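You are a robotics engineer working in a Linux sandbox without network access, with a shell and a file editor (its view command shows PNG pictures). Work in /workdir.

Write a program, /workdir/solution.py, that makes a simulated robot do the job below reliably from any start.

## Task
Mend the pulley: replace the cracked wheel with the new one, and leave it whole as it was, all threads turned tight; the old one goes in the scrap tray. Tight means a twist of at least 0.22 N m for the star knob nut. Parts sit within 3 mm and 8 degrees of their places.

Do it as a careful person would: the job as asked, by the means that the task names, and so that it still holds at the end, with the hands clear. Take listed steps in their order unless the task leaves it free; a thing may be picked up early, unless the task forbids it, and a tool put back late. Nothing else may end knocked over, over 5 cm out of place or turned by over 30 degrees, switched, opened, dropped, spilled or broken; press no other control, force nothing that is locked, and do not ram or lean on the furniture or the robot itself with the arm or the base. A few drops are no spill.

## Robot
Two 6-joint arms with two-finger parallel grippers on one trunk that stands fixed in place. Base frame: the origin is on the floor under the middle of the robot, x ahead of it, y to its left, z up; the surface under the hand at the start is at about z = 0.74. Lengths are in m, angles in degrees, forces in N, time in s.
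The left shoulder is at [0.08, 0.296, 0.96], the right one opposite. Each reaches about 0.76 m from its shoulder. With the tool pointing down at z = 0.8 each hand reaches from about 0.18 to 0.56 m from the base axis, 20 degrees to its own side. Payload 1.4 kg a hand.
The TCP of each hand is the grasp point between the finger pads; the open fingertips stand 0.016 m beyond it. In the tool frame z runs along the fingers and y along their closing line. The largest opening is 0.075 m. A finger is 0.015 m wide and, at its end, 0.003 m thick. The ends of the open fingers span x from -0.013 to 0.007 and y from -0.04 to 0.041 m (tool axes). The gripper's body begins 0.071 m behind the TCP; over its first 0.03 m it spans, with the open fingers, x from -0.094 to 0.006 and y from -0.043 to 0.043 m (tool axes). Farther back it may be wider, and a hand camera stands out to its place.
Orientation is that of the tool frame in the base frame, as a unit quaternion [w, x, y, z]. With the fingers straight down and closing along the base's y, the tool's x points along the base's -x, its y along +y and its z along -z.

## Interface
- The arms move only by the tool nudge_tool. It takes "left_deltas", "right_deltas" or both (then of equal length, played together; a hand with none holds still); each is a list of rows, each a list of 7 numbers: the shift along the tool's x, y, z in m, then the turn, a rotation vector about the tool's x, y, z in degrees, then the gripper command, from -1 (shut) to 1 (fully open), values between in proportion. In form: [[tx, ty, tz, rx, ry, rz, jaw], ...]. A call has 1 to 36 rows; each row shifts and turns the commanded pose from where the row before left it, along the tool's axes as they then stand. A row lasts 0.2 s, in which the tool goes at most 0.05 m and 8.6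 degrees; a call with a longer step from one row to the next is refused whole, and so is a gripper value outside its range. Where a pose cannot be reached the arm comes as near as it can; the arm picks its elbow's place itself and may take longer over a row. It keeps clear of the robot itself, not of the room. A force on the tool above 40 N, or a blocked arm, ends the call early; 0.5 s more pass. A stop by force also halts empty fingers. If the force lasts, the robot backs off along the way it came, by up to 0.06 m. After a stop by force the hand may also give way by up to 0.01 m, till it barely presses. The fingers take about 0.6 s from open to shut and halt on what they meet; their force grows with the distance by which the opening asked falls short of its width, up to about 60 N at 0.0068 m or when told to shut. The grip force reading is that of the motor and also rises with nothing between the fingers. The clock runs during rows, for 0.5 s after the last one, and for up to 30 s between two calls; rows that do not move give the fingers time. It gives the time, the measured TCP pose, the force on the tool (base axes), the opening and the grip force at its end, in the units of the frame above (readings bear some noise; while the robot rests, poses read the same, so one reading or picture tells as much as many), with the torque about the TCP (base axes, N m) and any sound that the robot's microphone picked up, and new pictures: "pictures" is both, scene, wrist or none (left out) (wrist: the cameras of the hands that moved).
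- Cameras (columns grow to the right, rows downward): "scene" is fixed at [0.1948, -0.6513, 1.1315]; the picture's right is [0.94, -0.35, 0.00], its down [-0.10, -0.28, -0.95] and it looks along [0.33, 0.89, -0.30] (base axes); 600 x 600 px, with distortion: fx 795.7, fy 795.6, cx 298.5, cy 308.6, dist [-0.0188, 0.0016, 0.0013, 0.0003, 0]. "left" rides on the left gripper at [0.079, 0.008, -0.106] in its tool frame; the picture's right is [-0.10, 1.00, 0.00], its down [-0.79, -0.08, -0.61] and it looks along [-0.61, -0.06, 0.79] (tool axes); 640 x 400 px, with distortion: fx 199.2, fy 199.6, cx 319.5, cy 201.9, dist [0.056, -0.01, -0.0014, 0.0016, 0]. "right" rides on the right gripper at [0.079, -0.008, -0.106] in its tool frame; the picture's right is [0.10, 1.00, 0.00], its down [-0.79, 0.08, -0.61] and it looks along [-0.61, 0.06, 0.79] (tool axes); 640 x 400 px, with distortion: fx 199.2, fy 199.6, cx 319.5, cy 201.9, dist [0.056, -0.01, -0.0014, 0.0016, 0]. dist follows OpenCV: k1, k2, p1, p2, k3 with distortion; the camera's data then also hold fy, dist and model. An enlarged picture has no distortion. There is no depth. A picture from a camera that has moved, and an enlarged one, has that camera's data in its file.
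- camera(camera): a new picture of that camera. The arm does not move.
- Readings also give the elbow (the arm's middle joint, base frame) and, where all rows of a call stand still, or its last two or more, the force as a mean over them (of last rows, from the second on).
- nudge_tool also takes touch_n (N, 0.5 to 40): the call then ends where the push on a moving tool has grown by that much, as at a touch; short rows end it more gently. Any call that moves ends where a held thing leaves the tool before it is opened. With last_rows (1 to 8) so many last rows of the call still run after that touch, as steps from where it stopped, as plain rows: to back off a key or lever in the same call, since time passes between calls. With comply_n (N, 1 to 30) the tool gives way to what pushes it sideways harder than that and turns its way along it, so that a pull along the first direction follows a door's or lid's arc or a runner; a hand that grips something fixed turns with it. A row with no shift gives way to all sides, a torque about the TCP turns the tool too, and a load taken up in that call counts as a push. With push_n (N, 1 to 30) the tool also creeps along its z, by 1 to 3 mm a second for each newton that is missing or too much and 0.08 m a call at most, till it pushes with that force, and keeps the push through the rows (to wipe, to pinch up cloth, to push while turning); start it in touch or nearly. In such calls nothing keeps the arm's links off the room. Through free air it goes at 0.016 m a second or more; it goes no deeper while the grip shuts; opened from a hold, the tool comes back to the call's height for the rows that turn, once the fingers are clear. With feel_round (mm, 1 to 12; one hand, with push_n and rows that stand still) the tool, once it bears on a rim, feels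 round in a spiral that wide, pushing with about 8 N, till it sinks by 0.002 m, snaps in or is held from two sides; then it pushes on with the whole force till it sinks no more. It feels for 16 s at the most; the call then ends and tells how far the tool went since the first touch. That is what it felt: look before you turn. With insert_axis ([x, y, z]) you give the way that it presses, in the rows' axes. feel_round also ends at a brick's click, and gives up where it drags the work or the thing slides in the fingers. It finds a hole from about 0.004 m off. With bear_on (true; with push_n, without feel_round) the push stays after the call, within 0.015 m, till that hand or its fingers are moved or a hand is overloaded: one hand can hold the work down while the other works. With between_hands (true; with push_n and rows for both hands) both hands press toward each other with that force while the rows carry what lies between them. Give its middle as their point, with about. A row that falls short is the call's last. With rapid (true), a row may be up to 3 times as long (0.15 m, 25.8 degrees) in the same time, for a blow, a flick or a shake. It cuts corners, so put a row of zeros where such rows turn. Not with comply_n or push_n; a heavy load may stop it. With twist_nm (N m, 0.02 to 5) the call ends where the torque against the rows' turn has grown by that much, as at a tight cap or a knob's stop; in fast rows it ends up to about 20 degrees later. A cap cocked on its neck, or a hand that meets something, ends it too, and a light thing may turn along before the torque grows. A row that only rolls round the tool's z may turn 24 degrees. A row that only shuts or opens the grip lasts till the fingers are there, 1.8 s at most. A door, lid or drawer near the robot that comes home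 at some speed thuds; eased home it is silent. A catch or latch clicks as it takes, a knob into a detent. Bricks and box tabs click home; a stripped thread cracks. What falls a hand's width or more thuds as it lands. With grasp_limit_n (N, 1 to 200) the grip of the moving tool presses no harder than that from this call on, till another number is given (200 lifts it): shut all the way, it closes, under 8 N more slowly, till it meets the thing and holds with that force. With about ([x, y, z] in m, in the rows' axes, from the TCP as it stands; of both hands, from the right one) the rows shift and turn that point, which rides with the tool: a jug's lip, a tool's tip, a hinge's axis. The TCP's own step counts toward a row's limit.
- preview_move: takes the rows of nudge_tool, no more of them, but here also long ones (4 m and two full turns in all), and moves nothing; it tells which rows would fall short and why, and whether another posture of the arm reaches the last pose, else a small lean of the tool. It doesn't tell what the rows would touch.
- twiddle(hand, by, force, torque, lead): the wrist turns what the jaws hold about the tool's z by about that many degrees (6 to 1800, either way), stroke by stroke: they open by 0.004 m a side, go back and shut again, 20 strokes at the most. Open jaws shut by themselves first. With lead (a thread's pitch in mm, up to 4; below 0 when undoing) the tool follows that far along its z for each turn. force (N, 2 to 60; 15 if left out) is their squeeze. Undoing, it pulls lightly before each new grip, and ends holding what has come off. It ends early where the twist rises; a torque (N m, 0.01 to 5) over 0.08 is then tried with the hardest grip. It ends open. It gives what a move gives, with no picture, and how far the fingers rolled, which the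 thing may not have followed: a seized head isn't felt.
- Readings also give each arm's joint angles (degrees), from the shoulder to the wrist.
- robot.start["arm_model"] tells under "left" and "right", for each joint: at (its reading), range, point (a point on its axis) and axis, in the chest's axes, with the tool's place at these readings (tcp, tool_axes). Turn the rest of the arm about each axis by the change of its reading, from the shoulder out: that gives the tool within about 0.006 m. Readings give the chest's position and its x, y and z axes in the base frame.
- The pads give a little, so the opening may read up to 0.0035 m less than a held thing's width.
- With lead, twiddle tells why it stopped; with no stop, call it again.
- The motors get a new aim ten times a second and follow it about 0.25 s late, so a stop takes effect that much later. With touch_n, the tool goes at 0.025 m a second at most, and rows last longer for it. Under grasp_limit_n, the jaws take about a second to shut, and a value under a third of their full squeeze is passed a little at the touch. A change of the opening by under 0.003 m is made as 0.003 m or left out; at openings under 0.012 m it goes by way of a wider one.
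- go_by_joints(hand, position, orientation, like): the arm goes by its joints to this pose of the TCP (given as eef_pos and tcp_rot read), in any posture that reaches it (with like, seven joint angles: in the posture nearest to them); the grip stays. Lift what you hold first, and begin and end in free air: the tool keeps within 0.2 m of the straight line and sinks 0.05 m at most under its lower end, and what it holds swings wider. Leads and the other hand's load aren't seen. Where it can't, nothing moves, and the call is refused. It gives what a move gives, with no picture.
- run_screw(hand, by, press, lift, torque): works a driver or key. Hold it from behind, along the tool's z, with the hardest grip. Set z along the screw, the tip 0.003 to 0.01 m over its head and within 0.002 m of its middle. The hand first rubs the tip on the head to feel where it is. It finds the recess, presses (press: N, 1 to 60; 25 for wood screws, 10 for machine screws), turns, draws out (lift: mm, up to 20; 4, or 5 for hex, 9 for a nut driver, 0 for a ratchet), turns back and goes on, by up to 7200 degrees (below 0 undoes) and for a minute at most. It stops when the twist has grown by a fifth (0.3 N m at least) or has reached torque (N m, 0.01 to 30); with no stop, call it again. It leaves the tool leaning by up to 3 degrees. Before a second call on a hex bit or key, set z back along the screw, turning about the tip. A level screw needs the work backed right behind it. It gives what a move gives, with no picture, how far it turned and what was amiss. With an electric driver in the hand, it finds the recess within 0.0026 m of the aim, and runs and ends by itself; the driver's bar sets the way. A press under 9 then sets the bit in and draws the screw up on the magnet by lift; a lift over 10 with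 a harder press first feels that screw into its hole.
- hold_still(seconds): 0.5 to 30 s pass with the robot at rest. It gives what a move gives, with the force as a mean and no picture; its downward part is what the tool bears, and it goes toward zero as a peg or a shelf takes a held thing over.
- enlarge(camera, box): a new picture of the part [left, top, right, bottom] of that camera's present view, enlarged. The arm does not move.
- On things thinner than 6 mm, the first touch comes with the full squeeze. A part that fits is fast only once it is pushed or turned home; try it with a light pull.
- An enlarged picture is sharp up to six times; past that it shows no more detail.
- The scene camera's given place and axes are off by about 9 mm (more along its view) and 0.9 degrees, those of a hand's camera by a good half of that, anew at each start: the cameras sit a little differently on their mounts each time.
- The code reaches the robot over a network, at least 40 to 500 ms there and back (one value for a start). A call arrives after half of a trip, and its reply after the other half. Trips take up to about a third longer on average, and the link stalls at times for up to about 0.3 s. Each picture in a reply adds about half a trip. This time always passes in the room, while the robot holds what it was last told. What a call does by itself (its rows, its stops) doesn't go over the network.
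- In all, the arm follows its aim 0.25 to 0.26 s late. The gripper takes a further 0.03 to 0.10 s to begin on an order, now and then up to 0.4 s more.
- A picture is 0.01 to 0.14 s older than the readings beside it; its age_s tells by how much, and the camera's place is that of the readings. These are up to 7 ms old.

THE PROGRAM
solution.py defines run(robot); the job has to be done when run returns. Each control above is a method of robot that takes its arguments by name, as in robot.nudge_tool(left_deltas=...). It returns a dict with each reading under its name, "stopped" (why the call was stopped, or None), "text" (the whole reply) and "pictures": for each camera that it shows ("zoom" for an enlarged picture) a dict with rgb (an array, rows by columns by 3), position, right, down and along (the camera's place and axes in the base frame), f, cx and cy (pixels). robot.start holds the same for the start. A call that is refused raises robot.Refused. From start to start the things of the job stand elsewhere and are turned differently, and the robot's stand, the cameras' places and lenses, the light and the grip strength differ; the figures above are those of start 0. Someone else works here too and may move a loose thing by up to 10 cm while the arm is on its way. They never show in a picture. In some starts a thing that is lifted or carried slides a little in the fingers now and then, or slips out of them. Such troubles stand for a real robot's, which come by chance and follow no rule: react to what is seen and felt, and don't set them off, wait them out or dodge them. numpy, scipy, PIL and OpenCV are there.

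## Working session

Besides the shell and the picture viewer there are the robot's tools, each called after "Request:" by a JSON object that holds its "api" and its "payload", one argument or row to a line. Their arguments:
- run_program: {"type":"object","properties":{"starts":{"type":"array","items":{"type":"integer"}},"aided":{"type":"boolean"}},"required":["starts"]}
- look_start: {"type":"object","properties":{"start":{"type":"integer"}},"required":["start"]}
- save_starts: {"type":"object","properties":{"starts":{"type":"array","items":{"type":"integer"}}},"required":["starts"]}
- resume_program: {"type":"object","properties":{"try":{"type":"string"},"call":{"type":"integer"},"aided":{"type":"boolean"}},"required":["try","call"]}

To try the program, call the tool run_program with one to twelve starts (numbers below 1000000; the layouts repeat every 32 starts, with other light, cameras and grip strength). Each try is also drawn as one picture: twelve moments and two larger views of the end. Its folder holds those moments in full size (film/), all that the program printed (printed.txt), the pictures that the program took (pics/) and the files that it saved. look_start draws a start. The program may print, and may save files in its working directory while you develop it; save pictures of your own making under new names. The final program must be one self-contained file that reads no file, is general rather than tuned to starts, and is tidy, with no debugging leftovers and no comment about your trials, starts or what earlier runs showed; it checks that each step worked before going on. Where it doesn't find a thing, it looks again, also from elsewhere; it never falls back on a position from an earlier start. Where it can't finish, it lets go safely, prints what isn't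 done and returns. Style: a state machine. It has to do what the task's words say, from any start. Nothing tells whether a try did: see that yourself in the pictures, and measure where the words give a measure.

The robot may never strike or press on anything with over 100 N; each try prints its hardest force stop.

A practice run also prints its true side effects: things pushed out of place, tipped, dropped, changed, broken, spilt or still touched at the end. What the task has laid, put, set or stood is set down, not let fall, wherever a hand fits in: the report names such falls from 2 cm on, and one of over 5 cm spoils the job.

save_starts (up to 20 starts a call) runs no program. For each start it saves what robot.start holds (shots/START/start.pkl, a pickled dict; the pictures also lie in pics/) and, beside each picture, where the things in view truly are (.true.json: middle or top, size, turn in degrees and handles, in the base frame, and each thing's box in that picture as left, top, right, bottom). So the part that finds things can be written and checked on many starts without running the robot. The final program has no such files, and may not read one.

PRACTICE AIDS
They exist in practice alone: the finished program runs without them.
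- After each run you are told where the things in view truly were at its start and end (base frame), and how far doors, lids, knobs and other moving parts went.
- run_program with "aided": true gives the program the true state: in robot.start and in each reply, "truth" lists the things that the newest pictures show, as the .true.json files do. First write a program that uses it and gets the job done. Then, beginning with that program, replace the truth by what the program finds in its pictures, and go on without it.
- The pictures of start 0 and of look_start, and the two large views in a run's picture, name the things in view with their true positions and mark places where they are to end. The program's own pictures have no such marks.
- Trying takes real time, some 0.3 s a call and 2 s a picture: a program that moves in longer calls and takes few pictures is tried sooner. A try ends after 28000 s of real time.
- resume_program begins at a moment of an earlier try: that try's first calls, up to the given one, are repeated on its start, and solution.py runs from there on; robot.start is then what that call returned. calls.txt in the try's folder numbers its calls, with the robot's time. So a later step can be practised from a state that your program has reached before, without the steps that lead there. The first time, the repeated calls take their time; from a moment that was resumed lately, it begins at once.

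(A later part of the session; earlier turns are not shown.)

```bash
cd /workdir && cat src/a_geom.py src/b_model.py
```

```text
import collections
import enum
import math

import cv2
import numpy as np
from scipy.spatial import ConvexHull
from scipy.spatial.transform import Rotation

# ----------------------------------------------------------------------------------------------
# Rigid poses (4 x 4 matrices; millimetres and degrees throughout)
# ----------------------------------------------------------------------------------------------

UP = np.array([0.0, 0.0, 1.0])


def turn(rotvec):
    return Rotation.from_rotvec(np.radians(rotvec)).as_matrix()


def rotvec(R):
    return np.degrees(Rotation.from_matrix(R).as_rotvec())


def pose(p=(0, 0, 0), R=None):
    T = np.eye(4)
    T[:3, 3] = p
    if R is not None:
        T[:3, :3] = R
    return T


def upright(p, yaw=0.0):
    return pose(p, turn([0, 0, yaw]))


def inverse(T):
    return pose(-T[:3, :3].T @ T[:3, 3], T[:3, :3].T)


def apply(T, points):
    return np.asarray(points, float) @ T[:3, :3].T + T[:3, 3]


def moved(T, step):
    """T shifted by step[:3] and turned about its own origin by step[3:], in the outer axes."""
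    return pose(T[:3, 3] + step[:3], turn(step[3:]) @ T[:3, :3])


def shifted(T, shift):
    return pose(T[:3, 3] + shift, T[:3, :3])


def difference(A, B):
    """The step that moves B to A."""
    return np.r_[A[:3, 3] - B[:3, 3], rotvec(A[:3, :3] @ B[:3, :3].T)]


def between(A, B, share):
    return moved(A, difference(B, A) * share)


def unit(v):
    v = np.asarray(v, float)
    return v / np.maximum(np.linalg.norm(v, axis=-1, keepdims=True), 1e-12)


def norm(v):
    return float(np.linalg.norm(v))


def wrap(angle, period=360.0):
    return (angle + period / 2) % period - period / 2


def yaw_of(T):
    return math.degrees(math.atan2(T[1, 0] - T[0, 1], T[0, 0] + T[1, 1]))


def lean_of(T):
    return math.degrees(math.acos(np.clip(T[2, 2], -1, 1)))


# ----------------------------------------------------------------------------------------------
# Shapes: every thing is a stack of slabs, each an outline drawn up between two heights
# ----------------------------------------------------------------------------------------------

def circle(radius, lobes=0, depth=0.0):
    a = np.linspace(0, 2 * np.pi, 72, endpoint=False)
    r = radius - depth * (1 - np.cos(lobes * a)) / 2
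    return np.c_[r * np.cos(a), r * np.sin(a)]


def oblong(x, y, size_x, size_y, corner):
    points = []
    for k, (sx, sy) in enumerate([(1, 1), (-1, 1), (-1, -1), (1, -1)]):
        a = np.radians(np.linspace(0, 90, 7 if corner > 2 else 2) + 90 * k)
        points.append(np.c_[x + sx * (size_x / 2 - corner) + corner * np.cos(a),
                            y + sy * (size_y / 2 - corner) + corner * np.sin(a)])
    return np.vstack(points)


def hull_planes(points):
    return np.unique(np.round(ConvexHull(points).equations, 6), axis=0)


class Slab:
    """`hole` marks an inner outline, of which only the rim is looked for. Holes and hollow slabs hide nothing."""

    def __init__(self, outline, low, high, colour, bevel=0.0, hole=False, spacing=2.0, seen=True, hollow=False):
        self.low, self.high, self.colour, self.bevel = low, high, colour, bevel
        self.hole, self.seen, self.corners = hole, seen, outline
        sides = np.roll(outline, -1, 0) - outline
        lengths = np.linalg.norm(sides, axis=1)
        self.corner_normals = unit(np.c_[sides[:, 1], -sides[:, 0]])
        ends = np.cumsum(lengths)
        at = (np.arange(max(16, int(ends[-1] / spacing))) + 0.5)
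        at *= ends[-1] / len(at)
        k = np.searchsorted(ends, at)
        self.points = outline[k] + sides[k] * (1 - (ends[k] - at) / lengths[k])[:, None]
        self.normals = self.corner_normals[k]
        coarse = outline[::3] if len(outline) > 40 else outline
        self.vertices = np.vstack([np.c_[coarse, np.full(len(coarse), z)] for z in (low, high)])
        self.planes = None if hole or hollow else hull_planes(self.vertices)

    def distance(self, points):
        """How far points lie outside the outline, seen from above."""
        return (points[:, :2] @ self.corner_normals.T - (self.corners * self.corner_normals).sum(1)).max(1)

    def edges(self, eye):
        """Points on the edges facing `eye`: places, directions, outward ways, and which are outlines."""
        found = []
        flat = np.c_[self.normals, np.zeros(len(self.normals))]
        along = np.cross(UP, flat)
        side_seen = ((eye[:2] - self.points) * self.normals).sum(1) > 0
        for z, sign in ((self.high, 1), (self.low, -1)):
            face_seen = (eye[2] - z) * sign > 0
            at = np.c_[self.points, np.full(len(self.points), z)]
            across = unit(np.cross(along, at - eye))
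            middle = unit(flat + sign * UP)
            if self.hole:
                if face_seen:
                    across *= np.sign((across * flat).sum(1))[:, None]
                    found.append((at, along, across, np.zeros(len(at), bool)))
                continue
            across *= np.sign((across * (flat if face_seen else middle)).sum(1))[:, None]
            rim = side_seen != face_seen
            at = at + self.bevel * (np.where(rim[:, None], across, middle) - flat - sign * UP)
            keep = side_seen | face_seen
            found.append((at[keep], along[keep], across[keep], rim[keep]))
        if not self.hole and self.high - self.low > 3:
            front = ((eye[:2] - self.corners) * self.corner_normals).sum(1) > 0
            heights = np.arange(self.low + 1.5, self.high - 1.0, 2.0)
            for k in np.nonzero(front != np.roll(front, 1))[0]:
                at = np.c_[np.tile(self.corners[k], (len(heights), 1)), heights]
                across = unit(np.cross(UP, at - eye))
                across *= np.sign(across[:, :2] @ (self.corner_normals[k] + self.corner_normals[k - 1]))[:, None]
                found.append((at, np.tile(UP, (len(at), 1)), across, np.ones(len(at), bool)))
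        if not found:
            return np.zeros((0, 3)), np.zeros((0, 3)), np.zeros((0, 3)), np.zeros(0, bool)
        return tuple(np.concatenate(part) for part in zip(*found))


def hidden(planes, eye, points, margin):
    """Which of the sight lines from `eye` to `points` pass through the convex solid `planes`."""
    start = planes[:, :3] @ eye + planes[:, 3] - margin
    rays = points - eye
    rate = rays @ planes[:, :3].T
    with np.errstate(divide="ignore", invalid="ignore"):
        cross = -start / rate
    enter = np.where(rate < 0, cross, -np.inf).max(1)
    leave = np.where(rate >= 0, cross, np.inf).min(1)
    return (enter < leave) & (leave > 0) & (enter < 1 - (2.5 * abs(margin) + 0.8) / np.linalg.norm(rays, axis=1))


# ----------------------------------------------------------------------------------------------
# The things of the job. The board frame has its origin on the board, under the block's middle.
# ----------------------------------------------------------------------------------------------

BOARD_HEIGHT, TABLE = 749.0, -9.0
BOARD_X, BOARD_Y = (-115.0, 205.0), (-390.0, 390.0)
STUD_OFFSET, STUD_TOP = 36.0, 57.0
WHEEL_SEAT, SPACER_SEAT, COVER_SEAT, WASHER_SEAT, KNOB_SEAT = 9.0, 29.5, 42.0, 47.0, 51.0
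RAIL_Y, RAIL_TOP = 220.0, 10.0
TRAY_FLOOR = 4.0


def batten(x, y, size_x, size_y, height, spacing=2.5):
    return Slab(oblong(x, y, size_x, size_y, 0.01), 0.0, height, "wood", spacing=spacing)


def board_slabs():
    slabs = [Slab(oblong(sum(BOARD_X) / 2, 0, BOARD_X[1] - BOARD_X[0] - 0.6, 780, 0.01), -9, 0, "board", spacing=12)]
    for sign in (1, -1):
        slabs += [batten(30.4, sign * 37.5, 10.9, 34.7, 6.6), batten(-30.4, sign * 37.5, 10.9, 34.7, 6.6),
                  batten(0, sign * 76.4, 35.6, 10.9, 6.6), batten(135.1 + sign * 6, 0, 3.5, 179.7, 7.3, 7),
                  batten(0, RAIL_Y + sign * 40, 79.7, 7.5, 9.4, 3.5)]
    return slabs


def base_slabs():
    slabs = [Slab(oblong(0, 0, 48, 140, 12), 0, 4.8, "red", 0.3, spacing=2.5)]
    for y in (STUD_OFFSET, -STUD_OFFSET):
        slabs += [Slab(circle(11) + [0, y], 4.8, 9, "steel", 0.3), Slab(circle(6) + [0, y], 9, 41.5, "steel", seen=False),
                  Slab(circle(3.9) + [0, y], 41.5, STUD_TOP, "steel", 1.2)]
    return slabs


def ring(radius, height, colour, spacing=2.0):
    return Slab(circle(radius), height, height, colour, hole=True, spacing=spacing)


def wheel_slabs(radius, colour):
    return [Slab(circle(radius - 1), 0, 1, colour, spacing=3.5), Slab(circle(radius), 1, 4, colour, spacing=3.5),
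            Slab(circle(radius - 6), 4, 16, colour, seen=False), Slab(circle(radius), 16, 19, colour, spacing=3.5),
            Slab(circle(radius - 1.4), 19, 19.6, colour, seen=False), ring(7.7, 20, "bore"), ring(12.2, 20, "steel"),
            ring(radius * 0.8, 20, "bore", 3.5), ring(radius - 1, 20, colour, 2.5)]


def spacer_slabs():
    return [Slab(circle(6.7), 11, 11, "bore", hole=True), Slab(circle(11), 0, 12, "brass", 0.5, spacing=1.5)]


def cover_slabs():
    holes = [Slab(circle(5) + [0, y], 4.8, 4.8, "steel", hole=True) for y in (STUD_OFFSET, -STUD_OFFSET)]
    return holes + [Slab(oblong(0, 0, 48, 140, 12), 0.1, 4.8, "red", 0.3)]


def washer_slabs():
    return [Slab(circle(5.1), 3.8, 3.8, "steel", hole=True), Slab(circle(13), 0, 4, "steel", 0.3, spacing=1.5)]


def knob_slabs():
    return [Slab(circle(10), 0, 7.9, "black", 0.3, spacing=1.5),
            Slab(circle(17.85, 6, 2.35), 7.9, 21, "black", 0.6, spacing=1.5)]


def tray_slabs():
    walls = [Slab(oblong(53.5 * x, 53.5 * y, 110 - 107 * abs(x), 110 - 107 * abs(y), 0.01), 0, 25, "yellow", seen=False)
             for x, y in ((1, 0), (-1, 0), (0, 1), (0, -1))]
    return walls + [Slab(oblong(0, 0, 110, 110, 12), 0, TRAY_FLOOR, "yellow", seen=False),
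                    Slab(oblong(0, 0, 109.4, 109.4, 12), 0, 25, "yellow", 0.5, spacing=4, hollow=True)]


class Thing:
    """A rigid thing, with its origin in the middle of its underside."""

    def __init__(self, name, slabs, stud=None, seat=0.0, width=0.0, waist=0.0, depth=0.0, period=0.0):
        self.name, self.slabs = name, slabs
        self.stud, self.seat = stud, seat       # where it belongs on the block: on which stud, and how high
        self.width, self.waist = width, waist   # how wide it is between the fingers, and at what height
        self.depth = depth                      # how far below its waist the fingertips reach in a good grip
        self.period = period                    # the turn after which it looks the same; 0 if it is round
        self.height = max(slab.high for slab in slabs)
        self.radius = max(np.linalg.norm(slab.corners, axis=1).max() for slab in slabs)
        self.solids = [slab for slab in slabs if slab.planes is not None and slab.colour != "board"]
        self.vertices = np.vstack([slab.vertices for slab in self.solids])
        self.pose = None                        # in the board frame, as last known
        self.grip = None                        # in the tool frame, while a hand holds it
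        self.lost = False                       # whether it has to be looked for

    @property
    def known(self):
        return self.pose is not None and not self.lost

    @property
    def place(self):
        return self.pose[:3, 3].copy()

    @property
    def middle(self):
        return apply(self.pose, (0, 0, self.waist))

    @property
    def top(self):
        return apply(self.pose, self.vertices)[:, 2].max()

    def lying(self, point, R):
        """Its pose with the axes R, its middle over a point and its lowest part at that point's height."""
        return pose(np.r_[point[:2] - R[:2, 2] * self.waist, point[2] - (self.vertices @ R[2]).min()], R)


# A finger's cross-sections in the tool frame: z, front x, back x, thickness.
FINGER = [(16.0, -5.9, 3.55, 2.03), (14.5, -8.6, 5.0, 2.44), (-11.8, -30.1, 4.7, 7.3),
          (-30.0, -41.2, 4.5, 15.0), (-71.0, -80.0, 5.0, 36.0)]


def finger_rings(gap, side):
    inner = gap / 2 + 0.3
    return np.array([[[front, side * inner, z], [back, side * inner, z],
                      [back, side * (inner + thick), z], [front, side * (inner + thick), z]]
                     for z, front, back, thick in FINGER])


def hand_solids(gap):
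    """The gripper as convex solids in the tool frame."""
    solids = [hull_planes([[x, y, z] for x in (-94, 12) for y in (-75, 75) for z in (-64, -200)])]
    for side in (1, -1):
        rings = finger_rings(gap, side)
        solids += [hull_planes(np.vstack(rings[a:b])) for a, b in ((0, 3), (2, 4), (3, 5))]
    return solids


def finger_outline(gap, eye):
    """Points on the outline of both fingers' lower parts as seen from `eye`, all in the tool frame."""
    found, solids = [], []
    for side in (1, -1):
        rings = finger_rings(gap, side)
        for a, b, count in zip(rings, rings[1:], (3, 16, 8)):
            middle = (a.mean(0) + b.mean(0)) / 2
            solids.append(hull_planes(np.vstack([a, b])))
            normals = unit(np.cross(np.roll(a, -1, 0) - a, b - a))
            normals *= np.sign(((a - middle) * normals).sum(1))[:, None]
            front = ((eye - a) * normals).sum(1) > 0
            lines = [(a[k], b[k], count) for k in range(4) if front[k] != front[k - 1]]
            if a[0, 2] == FINGER[0][0]:
                lines += [(a[k], a[(k + 1) % 4], 5) for k in range(4) if front[k]]
            for p, q, n in lines:
                at = p + (q - p) * ((np.arange(n) + 0.5) / n)[:, None]
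                out = unit(np.cross(q - p, at - eye))
                out *= np.sign(((at - middle) * out).sum(1))[:, None]
                found.append((at, np.tile(unit(q - p), (n, 1)), out))
    at, along, out = (np.concatenate(part) for part in zip(*found))
    free = ~np.any([hidden(planes, eye, at + 0.7 * out, 0.0) for planes in solids], axis=0)
    return at[free], along[free], out[free]


def hand_points(gap):
    """Points on the side of the gripper and its camera that faces the work, in the tool frame."""
    points = [[x, y, -71] for x in np.linspace(-94, 6, 7) for y in np.linspace(-43, 43, 6)]
    points += [[x, y, -101] for x in np.linspace(-94, 20, 6) for y in (-65, 65)]
    points += [[x, y, z] for x, z in ((45, -100), (68, -88), (88, -98), (104, -112), (112, -130)) for y in (-30, 0, 30)]
    for side in (1, -1):
        rings = finger_rings(gap, side)
        for a, b in zip(rings, rings[1:]):
            for share in (0, 0.33, 0.66):
                ring = a + (b - a) * share
                points += [*ring, (ring[0] + ring[1]) / 2, (ring[2] + ring[3]) / 2]
    return np.array(points, float)
```

```bash
cd /workdir && cat src/c_vision.py
```

```text
# ----------------------------------------------------------------------------------------------
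# Vision: shapes are fitted to the edges in pictures
# ----------------------------------------------------------------------------------------------

# How log(red, green, blue) differs between the inside of an edge and its outside.
CONTRAST = {"red": (1, -1, 0), "board": (1, -1, 0), "wood": (0.4, 1, -0.9), "black": (-1, 0, 0), "white": (0, 0, 1),
            "olive": (0, 1, -1), "yellow": (0, 1, -1), "brass": (0, 0, 0), "steel": (0, 0, 0),
            "bore": (-0.3, -0.3, -0.3), "crease": (0.3, 0.3, 0.3)}


class View:
    def __init__(self, picture):
        self.rgb = picture["rgb"]
        self.size = np.array(self.rgb.shape[1::-1])
        self.focal = np.array([picture["f"], picture.get("fy", picture["f"])], float)
        self.centre = np.array([picture["cx"], picture["cy"]], float)
        self.distortion = np.array(picture.get("dist", np.zeros(5)), float)
        axes = np.c_[picture["right"], picture["down"], picture["along"]]
        self.told = pose(np.array(picture["position"]) * 1000, Rotation.from_matrix(axes).as_matrix())
        self.image = cv2.GaussianBlur(self.rgb.astype(np.float32), (0, 0), 0.7)
        self.camera = self.tool = self.gap = None       # in the board frame, once the picture has been fitted

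    def project(self, points):
        x, y = np.moveaxis(points[..., :2] / np.maximum(points[..., 2:], 1.0), -1, 0)
        k1, k2, p1, p2 = self.distortion[:4]
        r2 = np.minimum(x * x + y * y, 4.5)
        gain = 1 + k1 * r2 + k2 * r2 * r2
        return np.stack([x * gain + 2 * p1 * x * y + p2 * (r2 + 2 * x * x),
                         y * gain + p1 * (r2 + 2 * y * y) + 2 * p2 * x * y], -1) * self.focal + self.centre

    def rays(self, pixels):
        rays = np.c_[(pixels - self.centre) / self.focal, np.ones(len(pixels))] * 100
        for _ in range(6):
            rays[:, :2] += 80 * (pixels - self.project(rays)) / self.focal
        return unit(rays)

    def shows(self, points, pixels):
        return (points[..., 2] > 25) & (pixels > 3).all(-1) & (pixels < self.size - 4).all(-1)

    def colours(self, pixels, image=None):
        pixels = np.clip(pixels, -1e4, 1e4).astype(np.float32)
        return cv2.remap(self.image if image is None else image, pixels[..., 0], pixels[..., 1], cv2.INTER_LINEAR,
                         borderMode=cv2.BORDER_REPLICATE)


class Edges:
    """Model edge points: places, directions, outward ways and the colour contrast expected across them."""

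    def __init__(self, at, along, out, contrast):
        self.at, self.along, self.out, self.contrast = at, along, out, contrast


def unhidden(points, eye, solids, own=None):
    """Which points `eye` can see past the solids, given as (pose, planes, margin, slab)."""
    free = np.ones(len(points), bool)
    for T, planes, margin, slab in solids:
        if slab is own and own is not None or not free.any():
            continue
        back = inverse(T)
        free[free] = ~hidden(planes, apply(back, eye), apply(back, points[free]), margin)
    return free


def visible_edges(placed, eye, solids):
    """The edges of the (pose, slab) pairs in `placed` that `eye` can see."""
    found = [(np.zeros((0, 3)),) * 4]
    for T, slab in placed:
        if not slab.seen:
            continue
        at, along, out, rim = slab.edges(apply(inverse(T), eye))
        keep = at[:, 2] > {"wood": 1.2, "board": -1.0}.get(slab.colour, -np.inf)
        at, along, out = apply(T, at), along @ T[:3, :3].T, out @ T[:3, :3].T
        keep[keep] = unhidden(at[keep], eye, solids, slab)
        crease = CONTRAST["crease" if slab.colour in ("wood", "board", "red", "white") else "steel"]
        contrast = np.where((rim | slab.hole)[:, None], CONTRAST[slab.colour], crease)
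        found.append((at[keep], along[keep], out[keep], contrast[keep]))
    return Edges(*(np.concatenate(part) for part in zip(*found)))


def edge_candidates(view, camera, edges, origin, spread):
    """For each edge point the likeliest picture edges across it.

    Gives how each point's pixel offset grows as the model moves about `origin`, the candidates' offsets and
    scores, the offsets' prior spread and the precision that can be had; None if the search would be too wide.
    """
    back = inverse(camera)
    local = apply(back, edges.at)
    pixels = view.project(local)
    inside = view.shows(local, pixels)
    if inside.sum() < 4:
        return None
    local, pixels = local[inside], pixels[inside]
    slopes = np.stack([(view.project(local + 0.1 * back[:3, k]) - pixels) / 0.1 for k in range(3)], -1)
    tangent = unit(np.einsum("nij,nj->ni", slopes, edges.along[inside]))
    normal = np.c_[tangent[:, 1], -tangent[:, 0]]
    normal *= np.where(np.einsum("ni,nij,nj->n", normal, slopes, edges.out[inside]) < 0, -1, 1)[:, None]
    pull = np.einsum("ni,nij->nj", normal, slopes)
    rows = np.c_[pull, np.radians(np.cross(edges.at[inside] - origin, pull))]
    doubt = np.sqrt(np.einsum("ni,ij,nj->n", rows, spread, rows))
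    precision = np.hypot(0.45, 0.15 * np.linalg.norm(pull, axis=1))
    reach = int(np.percentile(2.5 * doubt + 3 * precision, 90)) + 2
    if reach > 45 and view.focal[0] > 300 and not view.distortion.any():
        return None
    steps = np.arange(-min(reach, 45) - 2, min(reach, 45) + 3)
    line = pixels[:, None] + steps[None, :, None] * normal[:, None]
    profile = sum(view.colours(line + side * tangent[:, None]) for side in (-1.5, 0.0, 1.5)) / 3
    change = np.linalg.norm(profile[:, 2:] - profile[:, :-2], axis=2) / 2
    before, here, after = change[:, :-2], change[:, 1:-1], change[:, 2:]
    strength = here * np.sqrt(100 / (profile[:, 2:-2].mean(2) + 15))
    logs = np.log(profile + 10)
    agree = np.einsum("nlc,nc->nl", logs[:, :-4] - logs[:, 4:], edges.contrast[inside])
    scores = (here > before) & (here >= after) & (strength > 2.5)
    scores = scores * np.minimum(strength / 9, 1) * np.clip(0.75 + 12 * agree, 0.08, 1)
    offsets = steps[2:-2] + 0.5 * (before - after) / np.minimum(before - 2 * here + after, -1e-6)
    likely = scores * np.exp(-0.25 * steps[2:-2] ** 2 / (doubt ** 2 + 4 * precision ** 2)[:, None])
    best = np.argsort(-likely, axis=1)[:, :4]
    return rows, np.take_along_axis(offsets, best, 1), np.take_along_axis(scores, best, 1), doubt, precision


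class Fit:
    """A fitted pose, its covariance, the share of edge points that were met, and their number."""

    def __init__(self, T, spread, support, count):
        self.pose, self.spread, self.support, self.count = T, spread, support, count


def fit_pose(shots, prior, spread, sign=1, rounds=3):
    """Fit one pose to pictures. `shots(T)` lists (view, camera pose, edges) if the pose is T.

    `sign` is 1 where the edges move with the pose and -1 where the camera does.
    """
    T, search, weight = prior, spread, np.linalg.inv(spread)
    result = Fit(prior, spread, 0.0, 0)
    for done in range(rounds):
        found = [edge_candidates(view, camera, edges, T[:3, 3], search) for view, camera, edges in shots(T)]
        found = [part for part in found if part is not None]
        if not found:
            return result
        rows, offsets, scores, doubt, precision = (np.concatenate(part) for part in zip(*found))
        rows = sign * rows
        pulled = difference(prior, T)

        def settle(step, blurs):
            for blur in blurs:
                width = np.hypot(precision, blur * doubt)
                miss = offsets - (rows @ step)[:, None]
                odds = scores * np.exp(-0.5 * (miss / width[:, None]) ** 2)
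                share = odds / (odds.sum(1, keepdims=True) + 0.15) / (6 * width[:, None] ** 2)
                normal = rows.T @ (rows * share.sum(1)[:, None]) + weight
                step = np.linalg.solve(normal, rows.T @ (share * offsets).sum(1) + weight @ pulled)
            merit = np.log(odds.sum(1) + 0.15).sum() / 6 - 0.5 * (step - pulled) @ weight @ (step - pulled)
            return merit, step, normal

        starts = [np.zeros(6)]
        if done == 0 and np.median(doubt / precision) > 2:
            values, ways = np.linalg.eigh(search)
            starts += list(np.random.default_rng(0).normal(size=(24, 6)) * np.sqrt(np.abs(values)) @ ways.T)
        _, step, normal = max((settle(start, (0.7, 0.5, 0.35, 0.25, 0.18, 0.12, 0.06, 0.0, 0.0)) for start in starts),
                              key=lambda outcome: outcome[0])
        near = np.abs(offsets - (rows @ step)[:, None]) < 2 * precision[:, None]
        T = moved(T, step)
        result = Fit(T, np.linalg.inv(normal), float(((scores * near).max(1) > 0.25).mean()), len(rows))
        search = 0.08 * search + 2 * result.spread
    return result


def spread_of(shift, rise, tilt, spin):
    return np.diag(np.square([shift, shift, rise, tilt, tilt, spin], dtype=float))


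def held_fixed(spread, way):
    """The spread with next to no freedom left along one way."""
    free = np.eye(6) - 0.99 * np.outer(way, way)
    return free @ spread @ free


def fit_fingers(shots, nominal):
    """The tool's pose in its camera's frame, from (view, opening) pairs that show the bare fingers."""
    start, best = nominal, None
    for view, gap in shots:
        def one(T, view=view, gap=gap):
            return [(view, np.eye(4), finger_edges(T, gap))]
        trial = fit_pose(one, nominal, spread_of(5, 5, 0.5, 0.5), rounds=4)
        if best is None or trial.support > best:
            start, best = trial.pose, trial.support
    prior = pose(start[:3, 3], nominal[:3, :3])
    return fit_pose(lambda T: [(view, np.eye(4), finger_edges(T, gap)) for view, gap in shots],
                    prior, spread_of(2, 2, 0.4, 0.4), rounds=4)


def finger_edges(T, gap):
    at, along, out = finger_outline(gap, inverse(T)[:3, 3])
    return Edges(apply(T, at), along @ T[:3, :3].T, out @ T[:3, :3].T, np.tile(CONTRAST["black"], (len(at), 1)))


def red_patches(view, camera, height):
    """Middles and headings of red patches that have about the block's size if they lie at `height`."""
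    red = view.image[..., 0] - view.image[..., 1:].max(2) > 0.33 * (view.image[..., 0] + 15)
    count, labels = cv2.connectedComponents(cv2.morphologyEx(red.astype(np.uint8), cv2.MORPH_CLOSE, np.ones((5, 5))))
    patches = []
    for label in range(1, count):
        rows, columns = np.nonzero(labels == label)
        if len(rows) < 150:
            continue
        rays = view.rays(np.c_[columns, rows].astype(float)) @ camera[:3, :3].T
        if rays[:, 2].max() > -0.15:
            continue
        points = camera[:2, 3] + rays[:, :2] * ((height - camera[2, 3]) / rays[:, 2:])
        middle, sides, angle = cv2.minAreaRect(points.astype(np.float32))
        if 110 < max(sides) < 220 and 40 < min(sides) < 120 and norm(middle) < 750:
            patches.append((norm(middle - camera[:2, 3]), np.array(middle), wrap(angle + 90 * (sides[0] > sides[1]), 180)))
    return [patch[1:] for patch in sorted(patches, key=lambda patch: patch[0])]


def edge_field(view, explained, blur):
    """Which way the picture's edges run, as doubled angles, leaving out those along `explained` model edges."""
    logs = np.log(view.image + 20)
    gx, gy = (cv2.Sobel(logs, cv2.CV_32F, k, 1 - k) / 8 for k in (1, 0))
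    xx, xy, yy = (gx * gx).sum(2), (gx * gy).sum(2), (gy * gy).sum(2)
    weight = 1 / (xx + yy + 0.025 ** 2)
    ends = apply(inverse(view.camera), explained.at[:, None] + explained.along[:, None] * [[-3.0], [3.0]])
    pixels = view.project(ends)
    cv2.polylines(weight, np.round(pixels[view.shows(ends, pixels).all(1)]).astype(np.int32), False, 0.0, 2)
    field = cv2.GaussianBlur(np.dstack([(xx - yy) * weight, 2 * xy * weight]), (0, 0), blur)
    field[[0, -1]] = field[:, [0, -1]] = 0
    return field


def match_scores(view, field, edges, shifts):
    """How well the edges, moved by each of the shifts, run along those of the picture."""
    every = max(1, len(edges.at) // 40)
    back = inverse(view.camera)
    local = (apply(back, edges.at[::every]) + (shifts @ back[:3, :3].T)[:, None]).astype(np.float32)
    along = (edges.along[::every] @ back[:3, :3].T).astype(np.float32)
    x, y = (along[:, k] - local[..., k] * along[:, 2] / local[..., 2] for k in (0, 1))
    found = view.colours(view.project(local), field)
    return ((found[..., 0] * (y * y - x * x) - found[..., 1] * 2 * x * y) / (x * x + y * y + 1e-6)).mean(1)
```

```bash
cd /workdir && cat src/d_arm.py src/e_bench.py
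```

```text
# ----------------------------------------------------------------------------------------------
# An arm: its kinematics, where its tool truly is, and its moves
# ----------------------------------------------------------------------------------------------

FINGERS_DOWN = np.diag([-1.0, 1.0, -1.0])
FULL_OPENING = 75.0
SLACK = 0.13            # the play of a joint either way, in degrees
PRESSING = 4.0          # an upward force on the tool that friction alone does not explain, in newtons


class Trouble(Exception):
    """A step did not work."""


def attitude(heading, tilt):
    """The tool's axes with the pads upright and the fingers tilted forward, toward `heading`."""
    return turn([0, 0, heading]) @ turn([0, -tilt, 0]) @ FINGERS_DOWN


def pad_point(length):
    """The point between the middles of the pads that lies this far up the fingers, in the tool frame."""
    return np.array([-1.2 - 0.38 * length, 0.0, 16.0 - 0.92 * length])


def reaching(point, depth, heading, tilt):
    """The tool's pose with `point` between the middles of the pads and the fingertips `depth` below it."""
    R = attitude(heading, tilt)
    length = (depth - 4.7 * abs(math.sin(math.radians(tilt)))) / math.cos(math.radians(tilt - 22.5))
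    return pose(point - R @ pad_point(length), R)


def swung(tool, axis, angle, rise=0.0):
    """The tool's pose after a turn about the upright line through `axis`."""
    return upright(np.r_[axis[:2], rise], angle) @ pose(np.r_[-axis[:2], 0]) @ tool


def heading_of(tool):
    return math.degrees(math.atan2(-tool[0, 1], tool[1, 1]))


def tilt_of(tool):
    return math.degrees(math.atan2(-tool[2, 0], -tool[2, 2]))


class Chain:
    """The kinematics of one arm in the base frame."""

    JOINTS = [0, 1, 3, 4, 5, 6]

    def __init__(self, model, chest):
        self.rest = np.array(model["at"], float)[self.JOINTS]
        self.limits = np.array(model["range"], float)[self.JOINTS]
        self.points = apply(chest, np.array(model["point"])[self.JOINTS] * 1000)
        self.axes = unit(np.array(model["axis"])[self.JOINTS]) @ chest[:3, :3].T
        self.tool = chest @ pose(np.array(model["tcp"]) * 1000,
                                 Rotation.from_matrix(np.array(model["tool_axes"]).T).as_matrix())

    def forward(self, angles):
        """The tool's pose, its Jacobian, and the joints' places."""
        T, points, axes = np.eye(4), [], []
        for point, axis, R in zip(self.points, self.axes, turn(self.axes * (angles - self.rest)[:, None])):
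            points.append(apply(T, point))
            axes.append(T[:3, :3] @ axis)
            T = T @ pose(point - R @ point, R)
        tool, points, axes = T @ self.tool, np.array(points), np.array(axes)
        return tool, np.r_[np.radians(np.cross(axes, tool[:3, 3] - points)).T, axes.T], points

    def solve(self, tool):
        """Joint angles for a tool pose with the elbow up, or None."""
        away = tool[:3, 3] - self.points[0]
        swing = math.degrees(math.atan2(away[1], away[0]))
        angles = np.array([swing * self.axes[0, 2], 40, 80, 35, 90, 0])
        angles[5] = wrap(heading_of(tool) - swing) * -self.axes[0, 2]
        scale = np.array([1, 1, 1, 4, 4, 4.0])
        for _ in range(25):
            here, jacobian, _ = self.forward(angles)
            miss, jacobian = difference(tool, here) * scale, jacobian * scale[:, None]
            if norm(miss) < 0.2:
                return angles
            step = np.linalg.solve(jacobian.T @ jacobian + 0.02 * np.eye(6), jacobian.T @ miss)
            angles = np.clip(angles + step * min(1.0, 25 / np.abs(step).max()), *self.limits.T)
        return None

    def ease(self, tool):
        """How many degrees the pose leaves to the joints' ends and to a stretched elbow; below 0 out of reach."""
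        angles = self.solve(tool)
        if angles is None:
            return -1.0
        return float(min((angles - self.limits[:, 0]).min(), (self.limits[:, 1] - angles).min(), (angles[2] - 25) / 2))


class Arm:
    """Moves one arm by true poses in the board frame.

    The readings miss the true pose by joint offsets, sag and play. A Kalman filter learns these from the
    hand's camera; its last six states hold what the others leave unexplained around the present posture.
    """

    DOUBTS = ([0.5, 0.5, 0.5, 2.5, 2.5, 2.5] + [1.5] * 3 + [25, 25, 6] + [0.7] * 3 + [0.6] * 3
              + [0.06, 0.1, 0.8, 0.8] + [0.04] * 6 + [0.7] * 3 + [0.15] * 3)

    def __init__(self, robot, side):
        start = robot.start
        self.robot, self.side = robot, side
        self.chain = Chain(start["arm_model"][side],
                           pose(np.array(start["chest position"]) * 1000, np.array(start["chest axes"], float).T))
        self.board = np.eye(4)          # the board frame in the base frame, as first found
        self.play = np.zeros(6)
        self.reading = self.angles = None
        self.forget()
        self.take(start)
        self.aim = self.reading.copy()
        self.unloaded = np.zeros(6)     # the strain when the tool was last brought to a pose in free air
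        self.jaw = FULL_OPENING
        self.mount = inverse(View(start["pictures"][side]).told) @ self.reading      # the tool seen from its camera
        self.load = None
        self.parked = False
        self.fresh = None               # the picture taken since the last move

    def forget(self):
        self.state = np.zeros(len(self.DOUBTS))
        self.state[-12] = -SLACK
        self.covariance = np.diag(np.square(self.DOUBTS))

    def take(self, reply):
        w, x, y, z = reply[self.side + "_tcp_rot"]
        reading = pose(np.array(reply[self.side + "_eef_pos"]) * 1000, Rotation.from_quat([x, y, z, w]).as_matrix())
        angles = np.array(reply[self.side + "_joint angles"], float)[Chain.JOINTS]
        if self.reading is not None:
            step = difference(reading, self.reading)
            change = angles - self.angles
            if np.abs(change).max() < 3:
                change = np.linalg.lstsq(self.chain.forward(angles)[1], step, rcond=1e-3)[0]
            self.play = np.clip(self.play + change / SLACK, -1, 1)
            self.unsettle(min(1.0, 0.12 + norm(step[:3]) / 120 + norm(step[3:]) / 50))
        self.reading, self.angles = reading, angles
        self.gap = reply[self.side + "_finger_gap"] * 1000
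        self.force = np.array(reply[self.side + "_ft_force"], float)
        self.torque = np.array(reply[self.side + "_ft_torque"], float)
        self.reply = reply

    def unsettle(self, share):
        """Forget this share of what is known about the local error."""
        keep = math.sqrt(max(0.0, 1 - share))
        self.state[-6:] *= keep
        self.covariance[-6:] *= keep
        self.covariance[:, -6:] *= keep
        self.covariance[-6:, -6:] += np.diag(np.square(self.DOUBTS[-6:])) * share * max(1.0, share) * 2

    def causes(self, angles):
        """How each state of the filter moves the tool at these joint angles."""
        tool, jacobian, joints = self.chain.forward(angles)
        masses = [(1, 14, joints[1:3].mean(0)), (2, 10, joints[2:4].mean(0)), (3, 8, joints[4]),
                  (4, 10, joints[5] + 40 * tool[:3, 2])]
        moments = [sum(np.cross(at - joints[k], -weight * UP) @ jacobian[3:, k]
                       for first, weight, at in masses if first >= k) / 1000 for k in range(1, 5)]
        moments = np.array(moments) - [12, 6.3, 0.9, 0]
        return np.c_[jacobian, np.r_[np.zeros((3, 3)), jacobian[3:, 3:]], np.eye(6)[:, :3],
                     np.kron(np.eye(2), tool[:3, :3]), jacobian[:, 1:5] * moments, jacobian * self.play, np.eye(6)]

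    @property
    def tool(self):
        return inverse(self.board) @ moved(self.reading, self.causes(self.angles) @ self.state)

    @property
    def camera(self):
        return self.tool @ inverse(self.mount)

    def spread(self):
        causes, axes = self.causes(self.angles), np.kron(np.eye(2), self.board[:3, :3].T)
        return axes @ causes @ self.covariance @ causes.T @ axes.T

    def learn(self, fit):
        """Take in a tool pose that was fitted to pictures with this filter's prediction as its prior."""
        causes = np.kron(np.eye(2), self.board[:3, :3].T) @ self.causes(self.angles)
        before = causes @ self.covariance @ causes.T
        gain = self.covariance @ causes.T @ np.linalg.inv(before)
        self.state = self.state + gain @ difference(fit.pose, self.tool)
        self.covariance = self.covariance - gain @ (before - fit.spread) @ gain.T

    def as_read(self, tool):
        """What the readings will say when the tool truly has this pose."""
        true = self.board @ tool
        angles = self.chain.solve(moved(true, -self.causes(self.angles) @ self.state))
        return moved(true, -self.causes(self.angles if angles is None else angles) @ self.state)

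    def ease(self, tool):
        return self.chain.ease(moved(self.board @ tool, -self.causes(self.angles) @ self.state))

    def rows_to(self, aim, stride, swing, least=1):
        """Rows that take the aim straight to a new one."""
        step = difference(aim, self.aim)
        count = max(least, math.ceil(norm(step[:3]) / stride), math.ceil(norm(step[3:]) / swing))
        rows = []
        for _ in range(count):
            back = self.aim[:3, :3].T
            rows.append([*(back @ step[:3] / count / 1000).tolist(), *(back @ step[3:] / count).tolist(),
                         float(np.clip(2 * self.jaw / FULL_OPENING - 1, -1, 1))])
            self.aim = moved(self.aim, step / count)
        return rows

    def run(self, rows, picture=False, **options):
        """Play rows and let the arm settle. Gives why they were stopped, or None; a lost load is Trouble."""
        rows = rows + self.rows_to(self.aim, 1.0, 1.0, least=3)
        for first in range(0, len(rows), 36):
            shot = picture and first + 36 >= len(rows)
            reply = self.robot.nudge_tool(**{self.side + "_deltas": rows[first:first + 36]},
                                          pictures="wrist" if shot else "none", **options)
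            self.take(reply)
            self.fresh = reply.get("pictures", {}).get(self.side)
            if reply["stopped"]:
                self.aim = self.reading.copy()
                break
        if self.load is not None:
            self.load.pose = self.tool @ self.load.grip
            if self.gap < self.load.width - 8:
                thing, self.load = self.load, None
                thing.grip, thing.lost = None, True
                raise Trouble("the %s slipped out of the fingers" % thing.name)
        return reply["stopped"]

    @property
    def strain(self):
        """How far the aim lies from the tool, which friction, weight and contact hold back."""
        return difference(self.aim, self.reading)

    def travel(self, tools, stride=16.0, swing=7.0, **options):
        """Go through true poses in free air."""
        offset = self.strain * 0.4
        offset[2] = np.clip(self.strain[2], 0, 12)
        aims = [moved(self.as_read(tool), offset) for tool in tools]
        return self.run([row for aim in aims for row in self.rows_to(aim, stride, swing)], **options)

    def follow(self, tools, stride=8.0, swing=8.2, **options):
        """Go through true poses, of which the first is meant to be the present one."""
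        offset = difference(self.aim, self.as_read(tools[0]))
        aims = [moved(self.as_read(tool), offset) for tool in tools[1:]]
        return self.run([row for aim in aims for row in self.rows_to(aim, stride, swing)], **options)

    def shift(self, step, stride=6.0, swing=4.0, least=1, **options):
        """Move the aim by a step given in the board's axes."""
        step = np.kron(np.eye(2), self.board[:3, :3]) @ step
        return self.run(self.rows_to(moved(self.aim, step), stride, swing, least), **options)

    def correction(self, tool):
        """A step toward a pose. Small misses are partly chance, so they are not made up in full."""
        miss = difference(tool, self.tool)
        miss[:2] *= 0.7 if norm(miss[:2]) < 2.5 else 0.9
        miss[3:] *= 0.8
        return miss

    def gently(self, step):
        """Make a step, but push sideways on nothing harder than a few millimetres of strain do."""
        push = ((self.strain - self.unloaded)[:3] @ self.board[:3, :3] + step[:3])[:2]
        step[:2] -= push * max(0.0, 1 - 5.0 / max(norm(push), 1e-6))
        return self.shift(step, stride=4)

    def home_in(self, tool, aside=1.0, below=1.0, above=1.0, tries=8):
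        """Nudge the tool until it is no farther beside, below and above a pose than this."""
        for _ in range(tries):
            miss, step = difference(tool, self.tool), self.correction(tool)
            level = -above < miss[2] < below
            if level and norm(miss[:2]) < aside and norm(miss[3:]) < 1.0:
                break
            if level or (miss[2] < 0 and self.force[2] > PRESSING):
                step[2] = 0
            if norm(self.strain[:2] + step[:2]) > 20 + norm(step[:2]) or self.shift(step):
                break
        self.unloaded = self.strain

    def rise_to(self, height, **options):
        """Go straight up until the tool is at least at this height."""
        over = self.tool
        for _ in range(6):
            short = height - self.tool[2, 3]
            if short <= 0:
                return True
            step = self.correction(over)
            step[2] = short + 2 + max(0.0, -self.strain[2])
            if self.strain[2] > 22 or self.shift(step, stride=8.0, **options):
                break
        return self.tool[2, 3] >= height

    def set_jaw(self, opening, **options):
        self.jaw = float(np.clip(opening, 0, FULL_OPENING))
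        return self.run([], **options)

    def snapshot(self):
        self.fresh = self.fresh or self.robot.camera(camera=self.side)["pictures"][self.side]
        return View(self.fresh)

    def enlarged(self, view, point, times):
        """An enlarged view about a point given in the camera's frame."""
        half = view.size / times / 2
        middle = np.clip(view.project(np.asarray(point, float)), half, view.size - half)
        box = [int(v) for v in np.r_[middle - half, middle + half]]
        return View(self.robot.enlarge(camera=self.side, box=box)["pictures"]["zoom"])


# ----------------------------------------------------------------------------------------------
# The bench: what lies where, kept up to date by looking
# ----------------------------------------------------------------------------------------------

RESTING = spread_of(2.0, 0.1, 0.2, 3.0)
ON_STUD = spread_of(0.5, 1.5, 1.5, 1.0)
LOOSE = spread_of(1.5, 1.5, 2.5, 3.0)


class Bench:
    def __init__(self, robot):
        self.robot = robot
        self.left, self.right = Arm(robot, "left"), Arm(robot, "right")
        self.board = Thing("board", board_slabs())
        self.base = Thing("base", base_slabs(), period=180)
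        self.old_wheel = Thing("cracked wheel", wheel_slabs(29, "olive"), 0, WHEEL_SEAT, 58, 10, 9)
        self.new_wheel = Thing("new wheel", wheel_slabs(29, "white"), 0, WHEEL_SEAT, 58, 10, 9)
        self.small_wheel = Thing("small wheel", wheel_slabs(23, "black"), 1, WHEEL_SEAT)
        self.cover = Thing("cover", cover_slabs(), None, COVER_SEAT, 48, 2.5, 8.5, period=180)
        self.tray = Thing("scrap tray", tray_slabs(), waist=12, period=90)
        self.spacers = [Thing("spacer %d" % (k + 1), spacer_slabs(), k, SPACER_SEAT, 22, 6, 4) for k in (0, 1)]
        self.washers = [Thing("washer %d" % (k + 1), washer_slabs(), k, WASHER_SEAT, 26, 2, 2) for k in (0, 1)]
        self.knobs = [Thing("knob %d" % (k + 1), knob_slabs(), k, KNOB_SEAT, 36, 14, 10, period=60) for k in (0, 1)]
        self.things = [self.board, self.base, self.old_wheel, self.new_wheel, self.small_wheel, self.cover, self.tray,
                       *self.spacers, *self.washers, *self.knobs]
        self.stack = []             # the base and what sits on its studs
        self.views = []             # the pictures of the last look

    def mounted(self, thing, height=None):
        """The pose of a part on its stud, at its seat unless another height is given. Stud 0 bears the large wheel."""
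        along = 0.0 if thing.stud is None else STUD_OFFSET * (1 - 2 * thing.stud)
        return self.base.pose @ pose((0, along, thing.seat if height is None else height))

    def assume_whole(self, yaw=0.0):
        self.board.pose, self.base.pose = np.eye(4), upright((0, 0, 0), yaw)
        self.stack = [self.base, self.old_wheel, self.small_wheel, self.cover, *self.spacers, *self.washers, *self.knobs]
        for thing in self.stack[1:]:
            thing.pose = self.mounted(thing)

    def solids(self, tool, gap, skip=()):
        """All that can hide something from the camera of a hand with this pose and opening."""
        solids = [(tool, planes, 1.2, None) for planes in hand_solids(gap)]
        for thing in self.things:
            if thing.known and thing not in skip:
                T = thing.pose if thing.grip is None else tool @ thing.grip
                solids += [(T, slab.planes, 0.5 if thing is self.board else 1.0, slab) for slab in thing.solids]
        return solids

    def look(self, arm, at=None, times=1.0):
        """Take a picture, and one enlarged so many times about the point `at`, and place the hand by them."""
        self.views = [arm.snapshot()]
        if times > 1.3:
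            self.views.append(arm.enlarged(self.views[0], apply(inverse(arm.camera), at), times))
        fit = self.fit_hand(arm, [self.board], arm.spread())
        if fit.support < 0.65 and fit.count > 60:
            arm.unsettle(4.0)
            fit = self.fit_hand(arm, [self.board], arm.spread())
        if fit.support >= 0.5:
            arm.learn(fit)
        if arm.load is not None:
            arm.load.pose = arm.tool @ arm.load.grip
        for view in self.views:
            view.tool, view.gap, view.camera = arm.tool, arm.gap, arm.camera @ self.creep(view)
        return fit

    def creep(self, view):
        """How the camera moved between the first picture of a look and this one."""
        return inverse(self.views[0].told) @ view.told

    def fit_hand(self, arm, marks, spread):
        placed = [(thing.pose, slab) for thing in marks for slab in thing.slabs]

        def shots(tool):
            camera = tool @ inverse(arm.mount)
            edges = visible_edges(placed, camera[:3, 3], self.solids(tool, arm.gap))
            return [(view, camera @ self.creep(view), edges) for view in self.views]
        return fit_pose(shots, arm.tool, spread, sign=-1, rounds=2 if np.trace(spread) < 8 else 5)

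    def fit_things(self, things, prior, spread, rounds=3):
        """Fit things to the pictures of the last look as one rigid whole; `prior` is a pose of the first."""
        offsets = [np.eye(4)] + [inverse(things[0].pose) @ thing.pose for thing in things[1:]]
        others = [self.solids(view.tool, view.gap, skip=things) for view in self.views]
        if len(things) == 1 and not things[0].period:
            spread = held_fixed(spread, np.r_[0, 0, 0, prior[:3, 2]])

        def shots(T):
            own = [(T @ at, slab.planes, 0.3, slab) for thing, at in zip(things, offsets) for slab in thing.solids]
            placed = [(T @ at, slab) for thing, at in zip(things, offsets) for slab in thing.slabs]
            return [(view, view.camera, visible_edges(placed, view.camera[:3, 3], own + solids))
                    for view, solids in zip(self.views, others)]
        return fit_pose(shots, prior, spread, rounds=rounds)

    def fit_block(self):
        """Follow the block, which has a little play between its cleats."""
        plates = [thing for thing in (self.base, self.cover) if thing in self.stack]
        level = upright((*self.base.place[:2], 0), yaw_of(self.base.pose))
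        fit = self.fit_things(plates, level, spread_of(0.7, 0.1, 0.1, 0.6), rounds=2)
        if fit.support > 0.5:
            change = fit.pose @ inverse(self.base.pose)
            for thing in self.stack:
                thing.pose = fit.pose if thing is self.base else change @ thing.pose

    def watch_load(self, arm, closely=True):
        """Look at how the load sits in the fingers.

        One view tells distance poorly, so the distance is kept unless the thing is seen to have slid.
        """
        thing = arm.load
        self.look(arm, thing.middle, min(2.5, 115 / thing.radius) if closely else 1.0)
        sight = unit(thing.middle - arm.camera[:3, 3])
        fit = self.fit_things([thing], thing.pose, held_fixed(LOOSE, np.r_[sight, 0, 0, 0]))
        change = difference(fit.pose, thing.pose)
        if fit.support < 0.6 or norm(change[:3]) > 1.5 or norm(change[3:5]) > 4:
            for prior, spread in ((fit.pose, LOOSE), (thing.pose, spread_of(5, 5, 10, 10))):
                slid = self.fit_things([thing], prior, spread, rounds=4)
                fit = slid if slid.support > fit.support + 0.03 else fit
        log('   load', '%.2f %d' % (fit.support, fit.count), fit.pose[:3, 3], 'change', difference(fit.pose, thing.pose), tru(self, thing))
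        if fit.support > 0.5:
            thing.pose, thing.grip = fit.pose, inverse(arm.tool) @ fit.pose

    def sight(self, arm, thing, spread=RESTING, closely=True):
        """Look at a thing and tell whether it is about where it was."""
        self.look(arm, thing.middle, min(3.0, 110 / thing.radius) if closely else 1.0)
        if thing in self.stack:
            self.fit_block()
        fit = self.fit_things([thing], thing.pose, spread)
        if fit.support < 0.7:
            shifted_off = self.fit_things([thing], thing.pose, spread + spread_of(3, 0, 0, 10))
            fit = shifted_off if shifted_off.support > fit.support + 0.03 else fit
        log('   sight', thing.name, '%.2f %d' % (fit.support, fit.count), fit.pose[:3, 3], 'lean %.1f' % lean_of(fit.pose), tru(self, thing))
        if fit.support < 0.62 and not closely:
            return self.sight(arm, thing, spread)
        if fit.support < 0.5:
            return False
        thing.pose = upright((*fit.pose[:2, 3], thing.place[2]), yaw_of(fit.pose)) if spread is RESTING else fit.pose
        return True

    def expect(self, arm, thing, spread=RESTING, closely=True):
        if not self.sight(arm, thing, spread, closely):
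            thing.lost = True
            raise Trouble("the %s is not where it should be" % thing.name)

    def calibrate(self, arm):
        """Find where the fingers are in the hand's camera."""
        shots = []
        for opening in (16.0, FULL_OPENING):
            arm.set_jaw(opening, picture=True)
            view = arm.snapshot()
            shots += [(view, arm.gap), (arm.enlarged(view, arm.mount[:3, 3], 3.5), arm.gap)]
        fit = fit_fingers(shots, arm.mount)
        log('calibrate %.2f' % fit.support, difference(fit.pose, arm.mount))
        if fit.support < 0.7:
            return False
        arm.mount = fit.pose
        return True

    def find_block(self, arm):
        """Set up the board frame from one picture of the hand's camera."""
        arm.board = np.eye(4)
        arm.forget()
        self.views = [arm.snapshot()]
        best = None
        for middle, yaw in red_patches(self.views[0], arm.camera, BOARD_HEIGHT + 30)[:2]:
            for heading in {0.0, round(yaw / 15) * 15.0}:
                arm.board = upright((*middle, BOARD_HEIGHT), heading)
                fit = self.first_fit(arm)
                log('   first fit %.2f %d' % (fit.support, fit.count), middle, heading)
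                if best is None or fit.support > best[0].support:
                    best = fit, arm.board
        if best is None or best[0].support < 0.6:
            arm.board = np.eye(4)
            return False
        arm.board = best[1]
        arm.learn(best[0])
        return True

    def first_fit(self, arm):
        """Fit the hand's pose, given that the block is seen within a few millimetres of where it is expected."""
        tool, spread = arm.tool, arm.spread()
        lever = np.c_[np.eye(3), np.radians(np.cross(np.eye(3), [0, 0, 30] - tool[:3, 3])).T]
        sight = unit([0, 0, 30] - arm.camera[:3, 3])
        seen = lever.T @ (np.eye(3) - np.outer(sight, sight)) @ lever / 6.0 ** 2
        return self.fit_hand(arm, [self.board, self.base, self.cover], np.linalg.inv(np.linalg.inv(spread) + seen))
```

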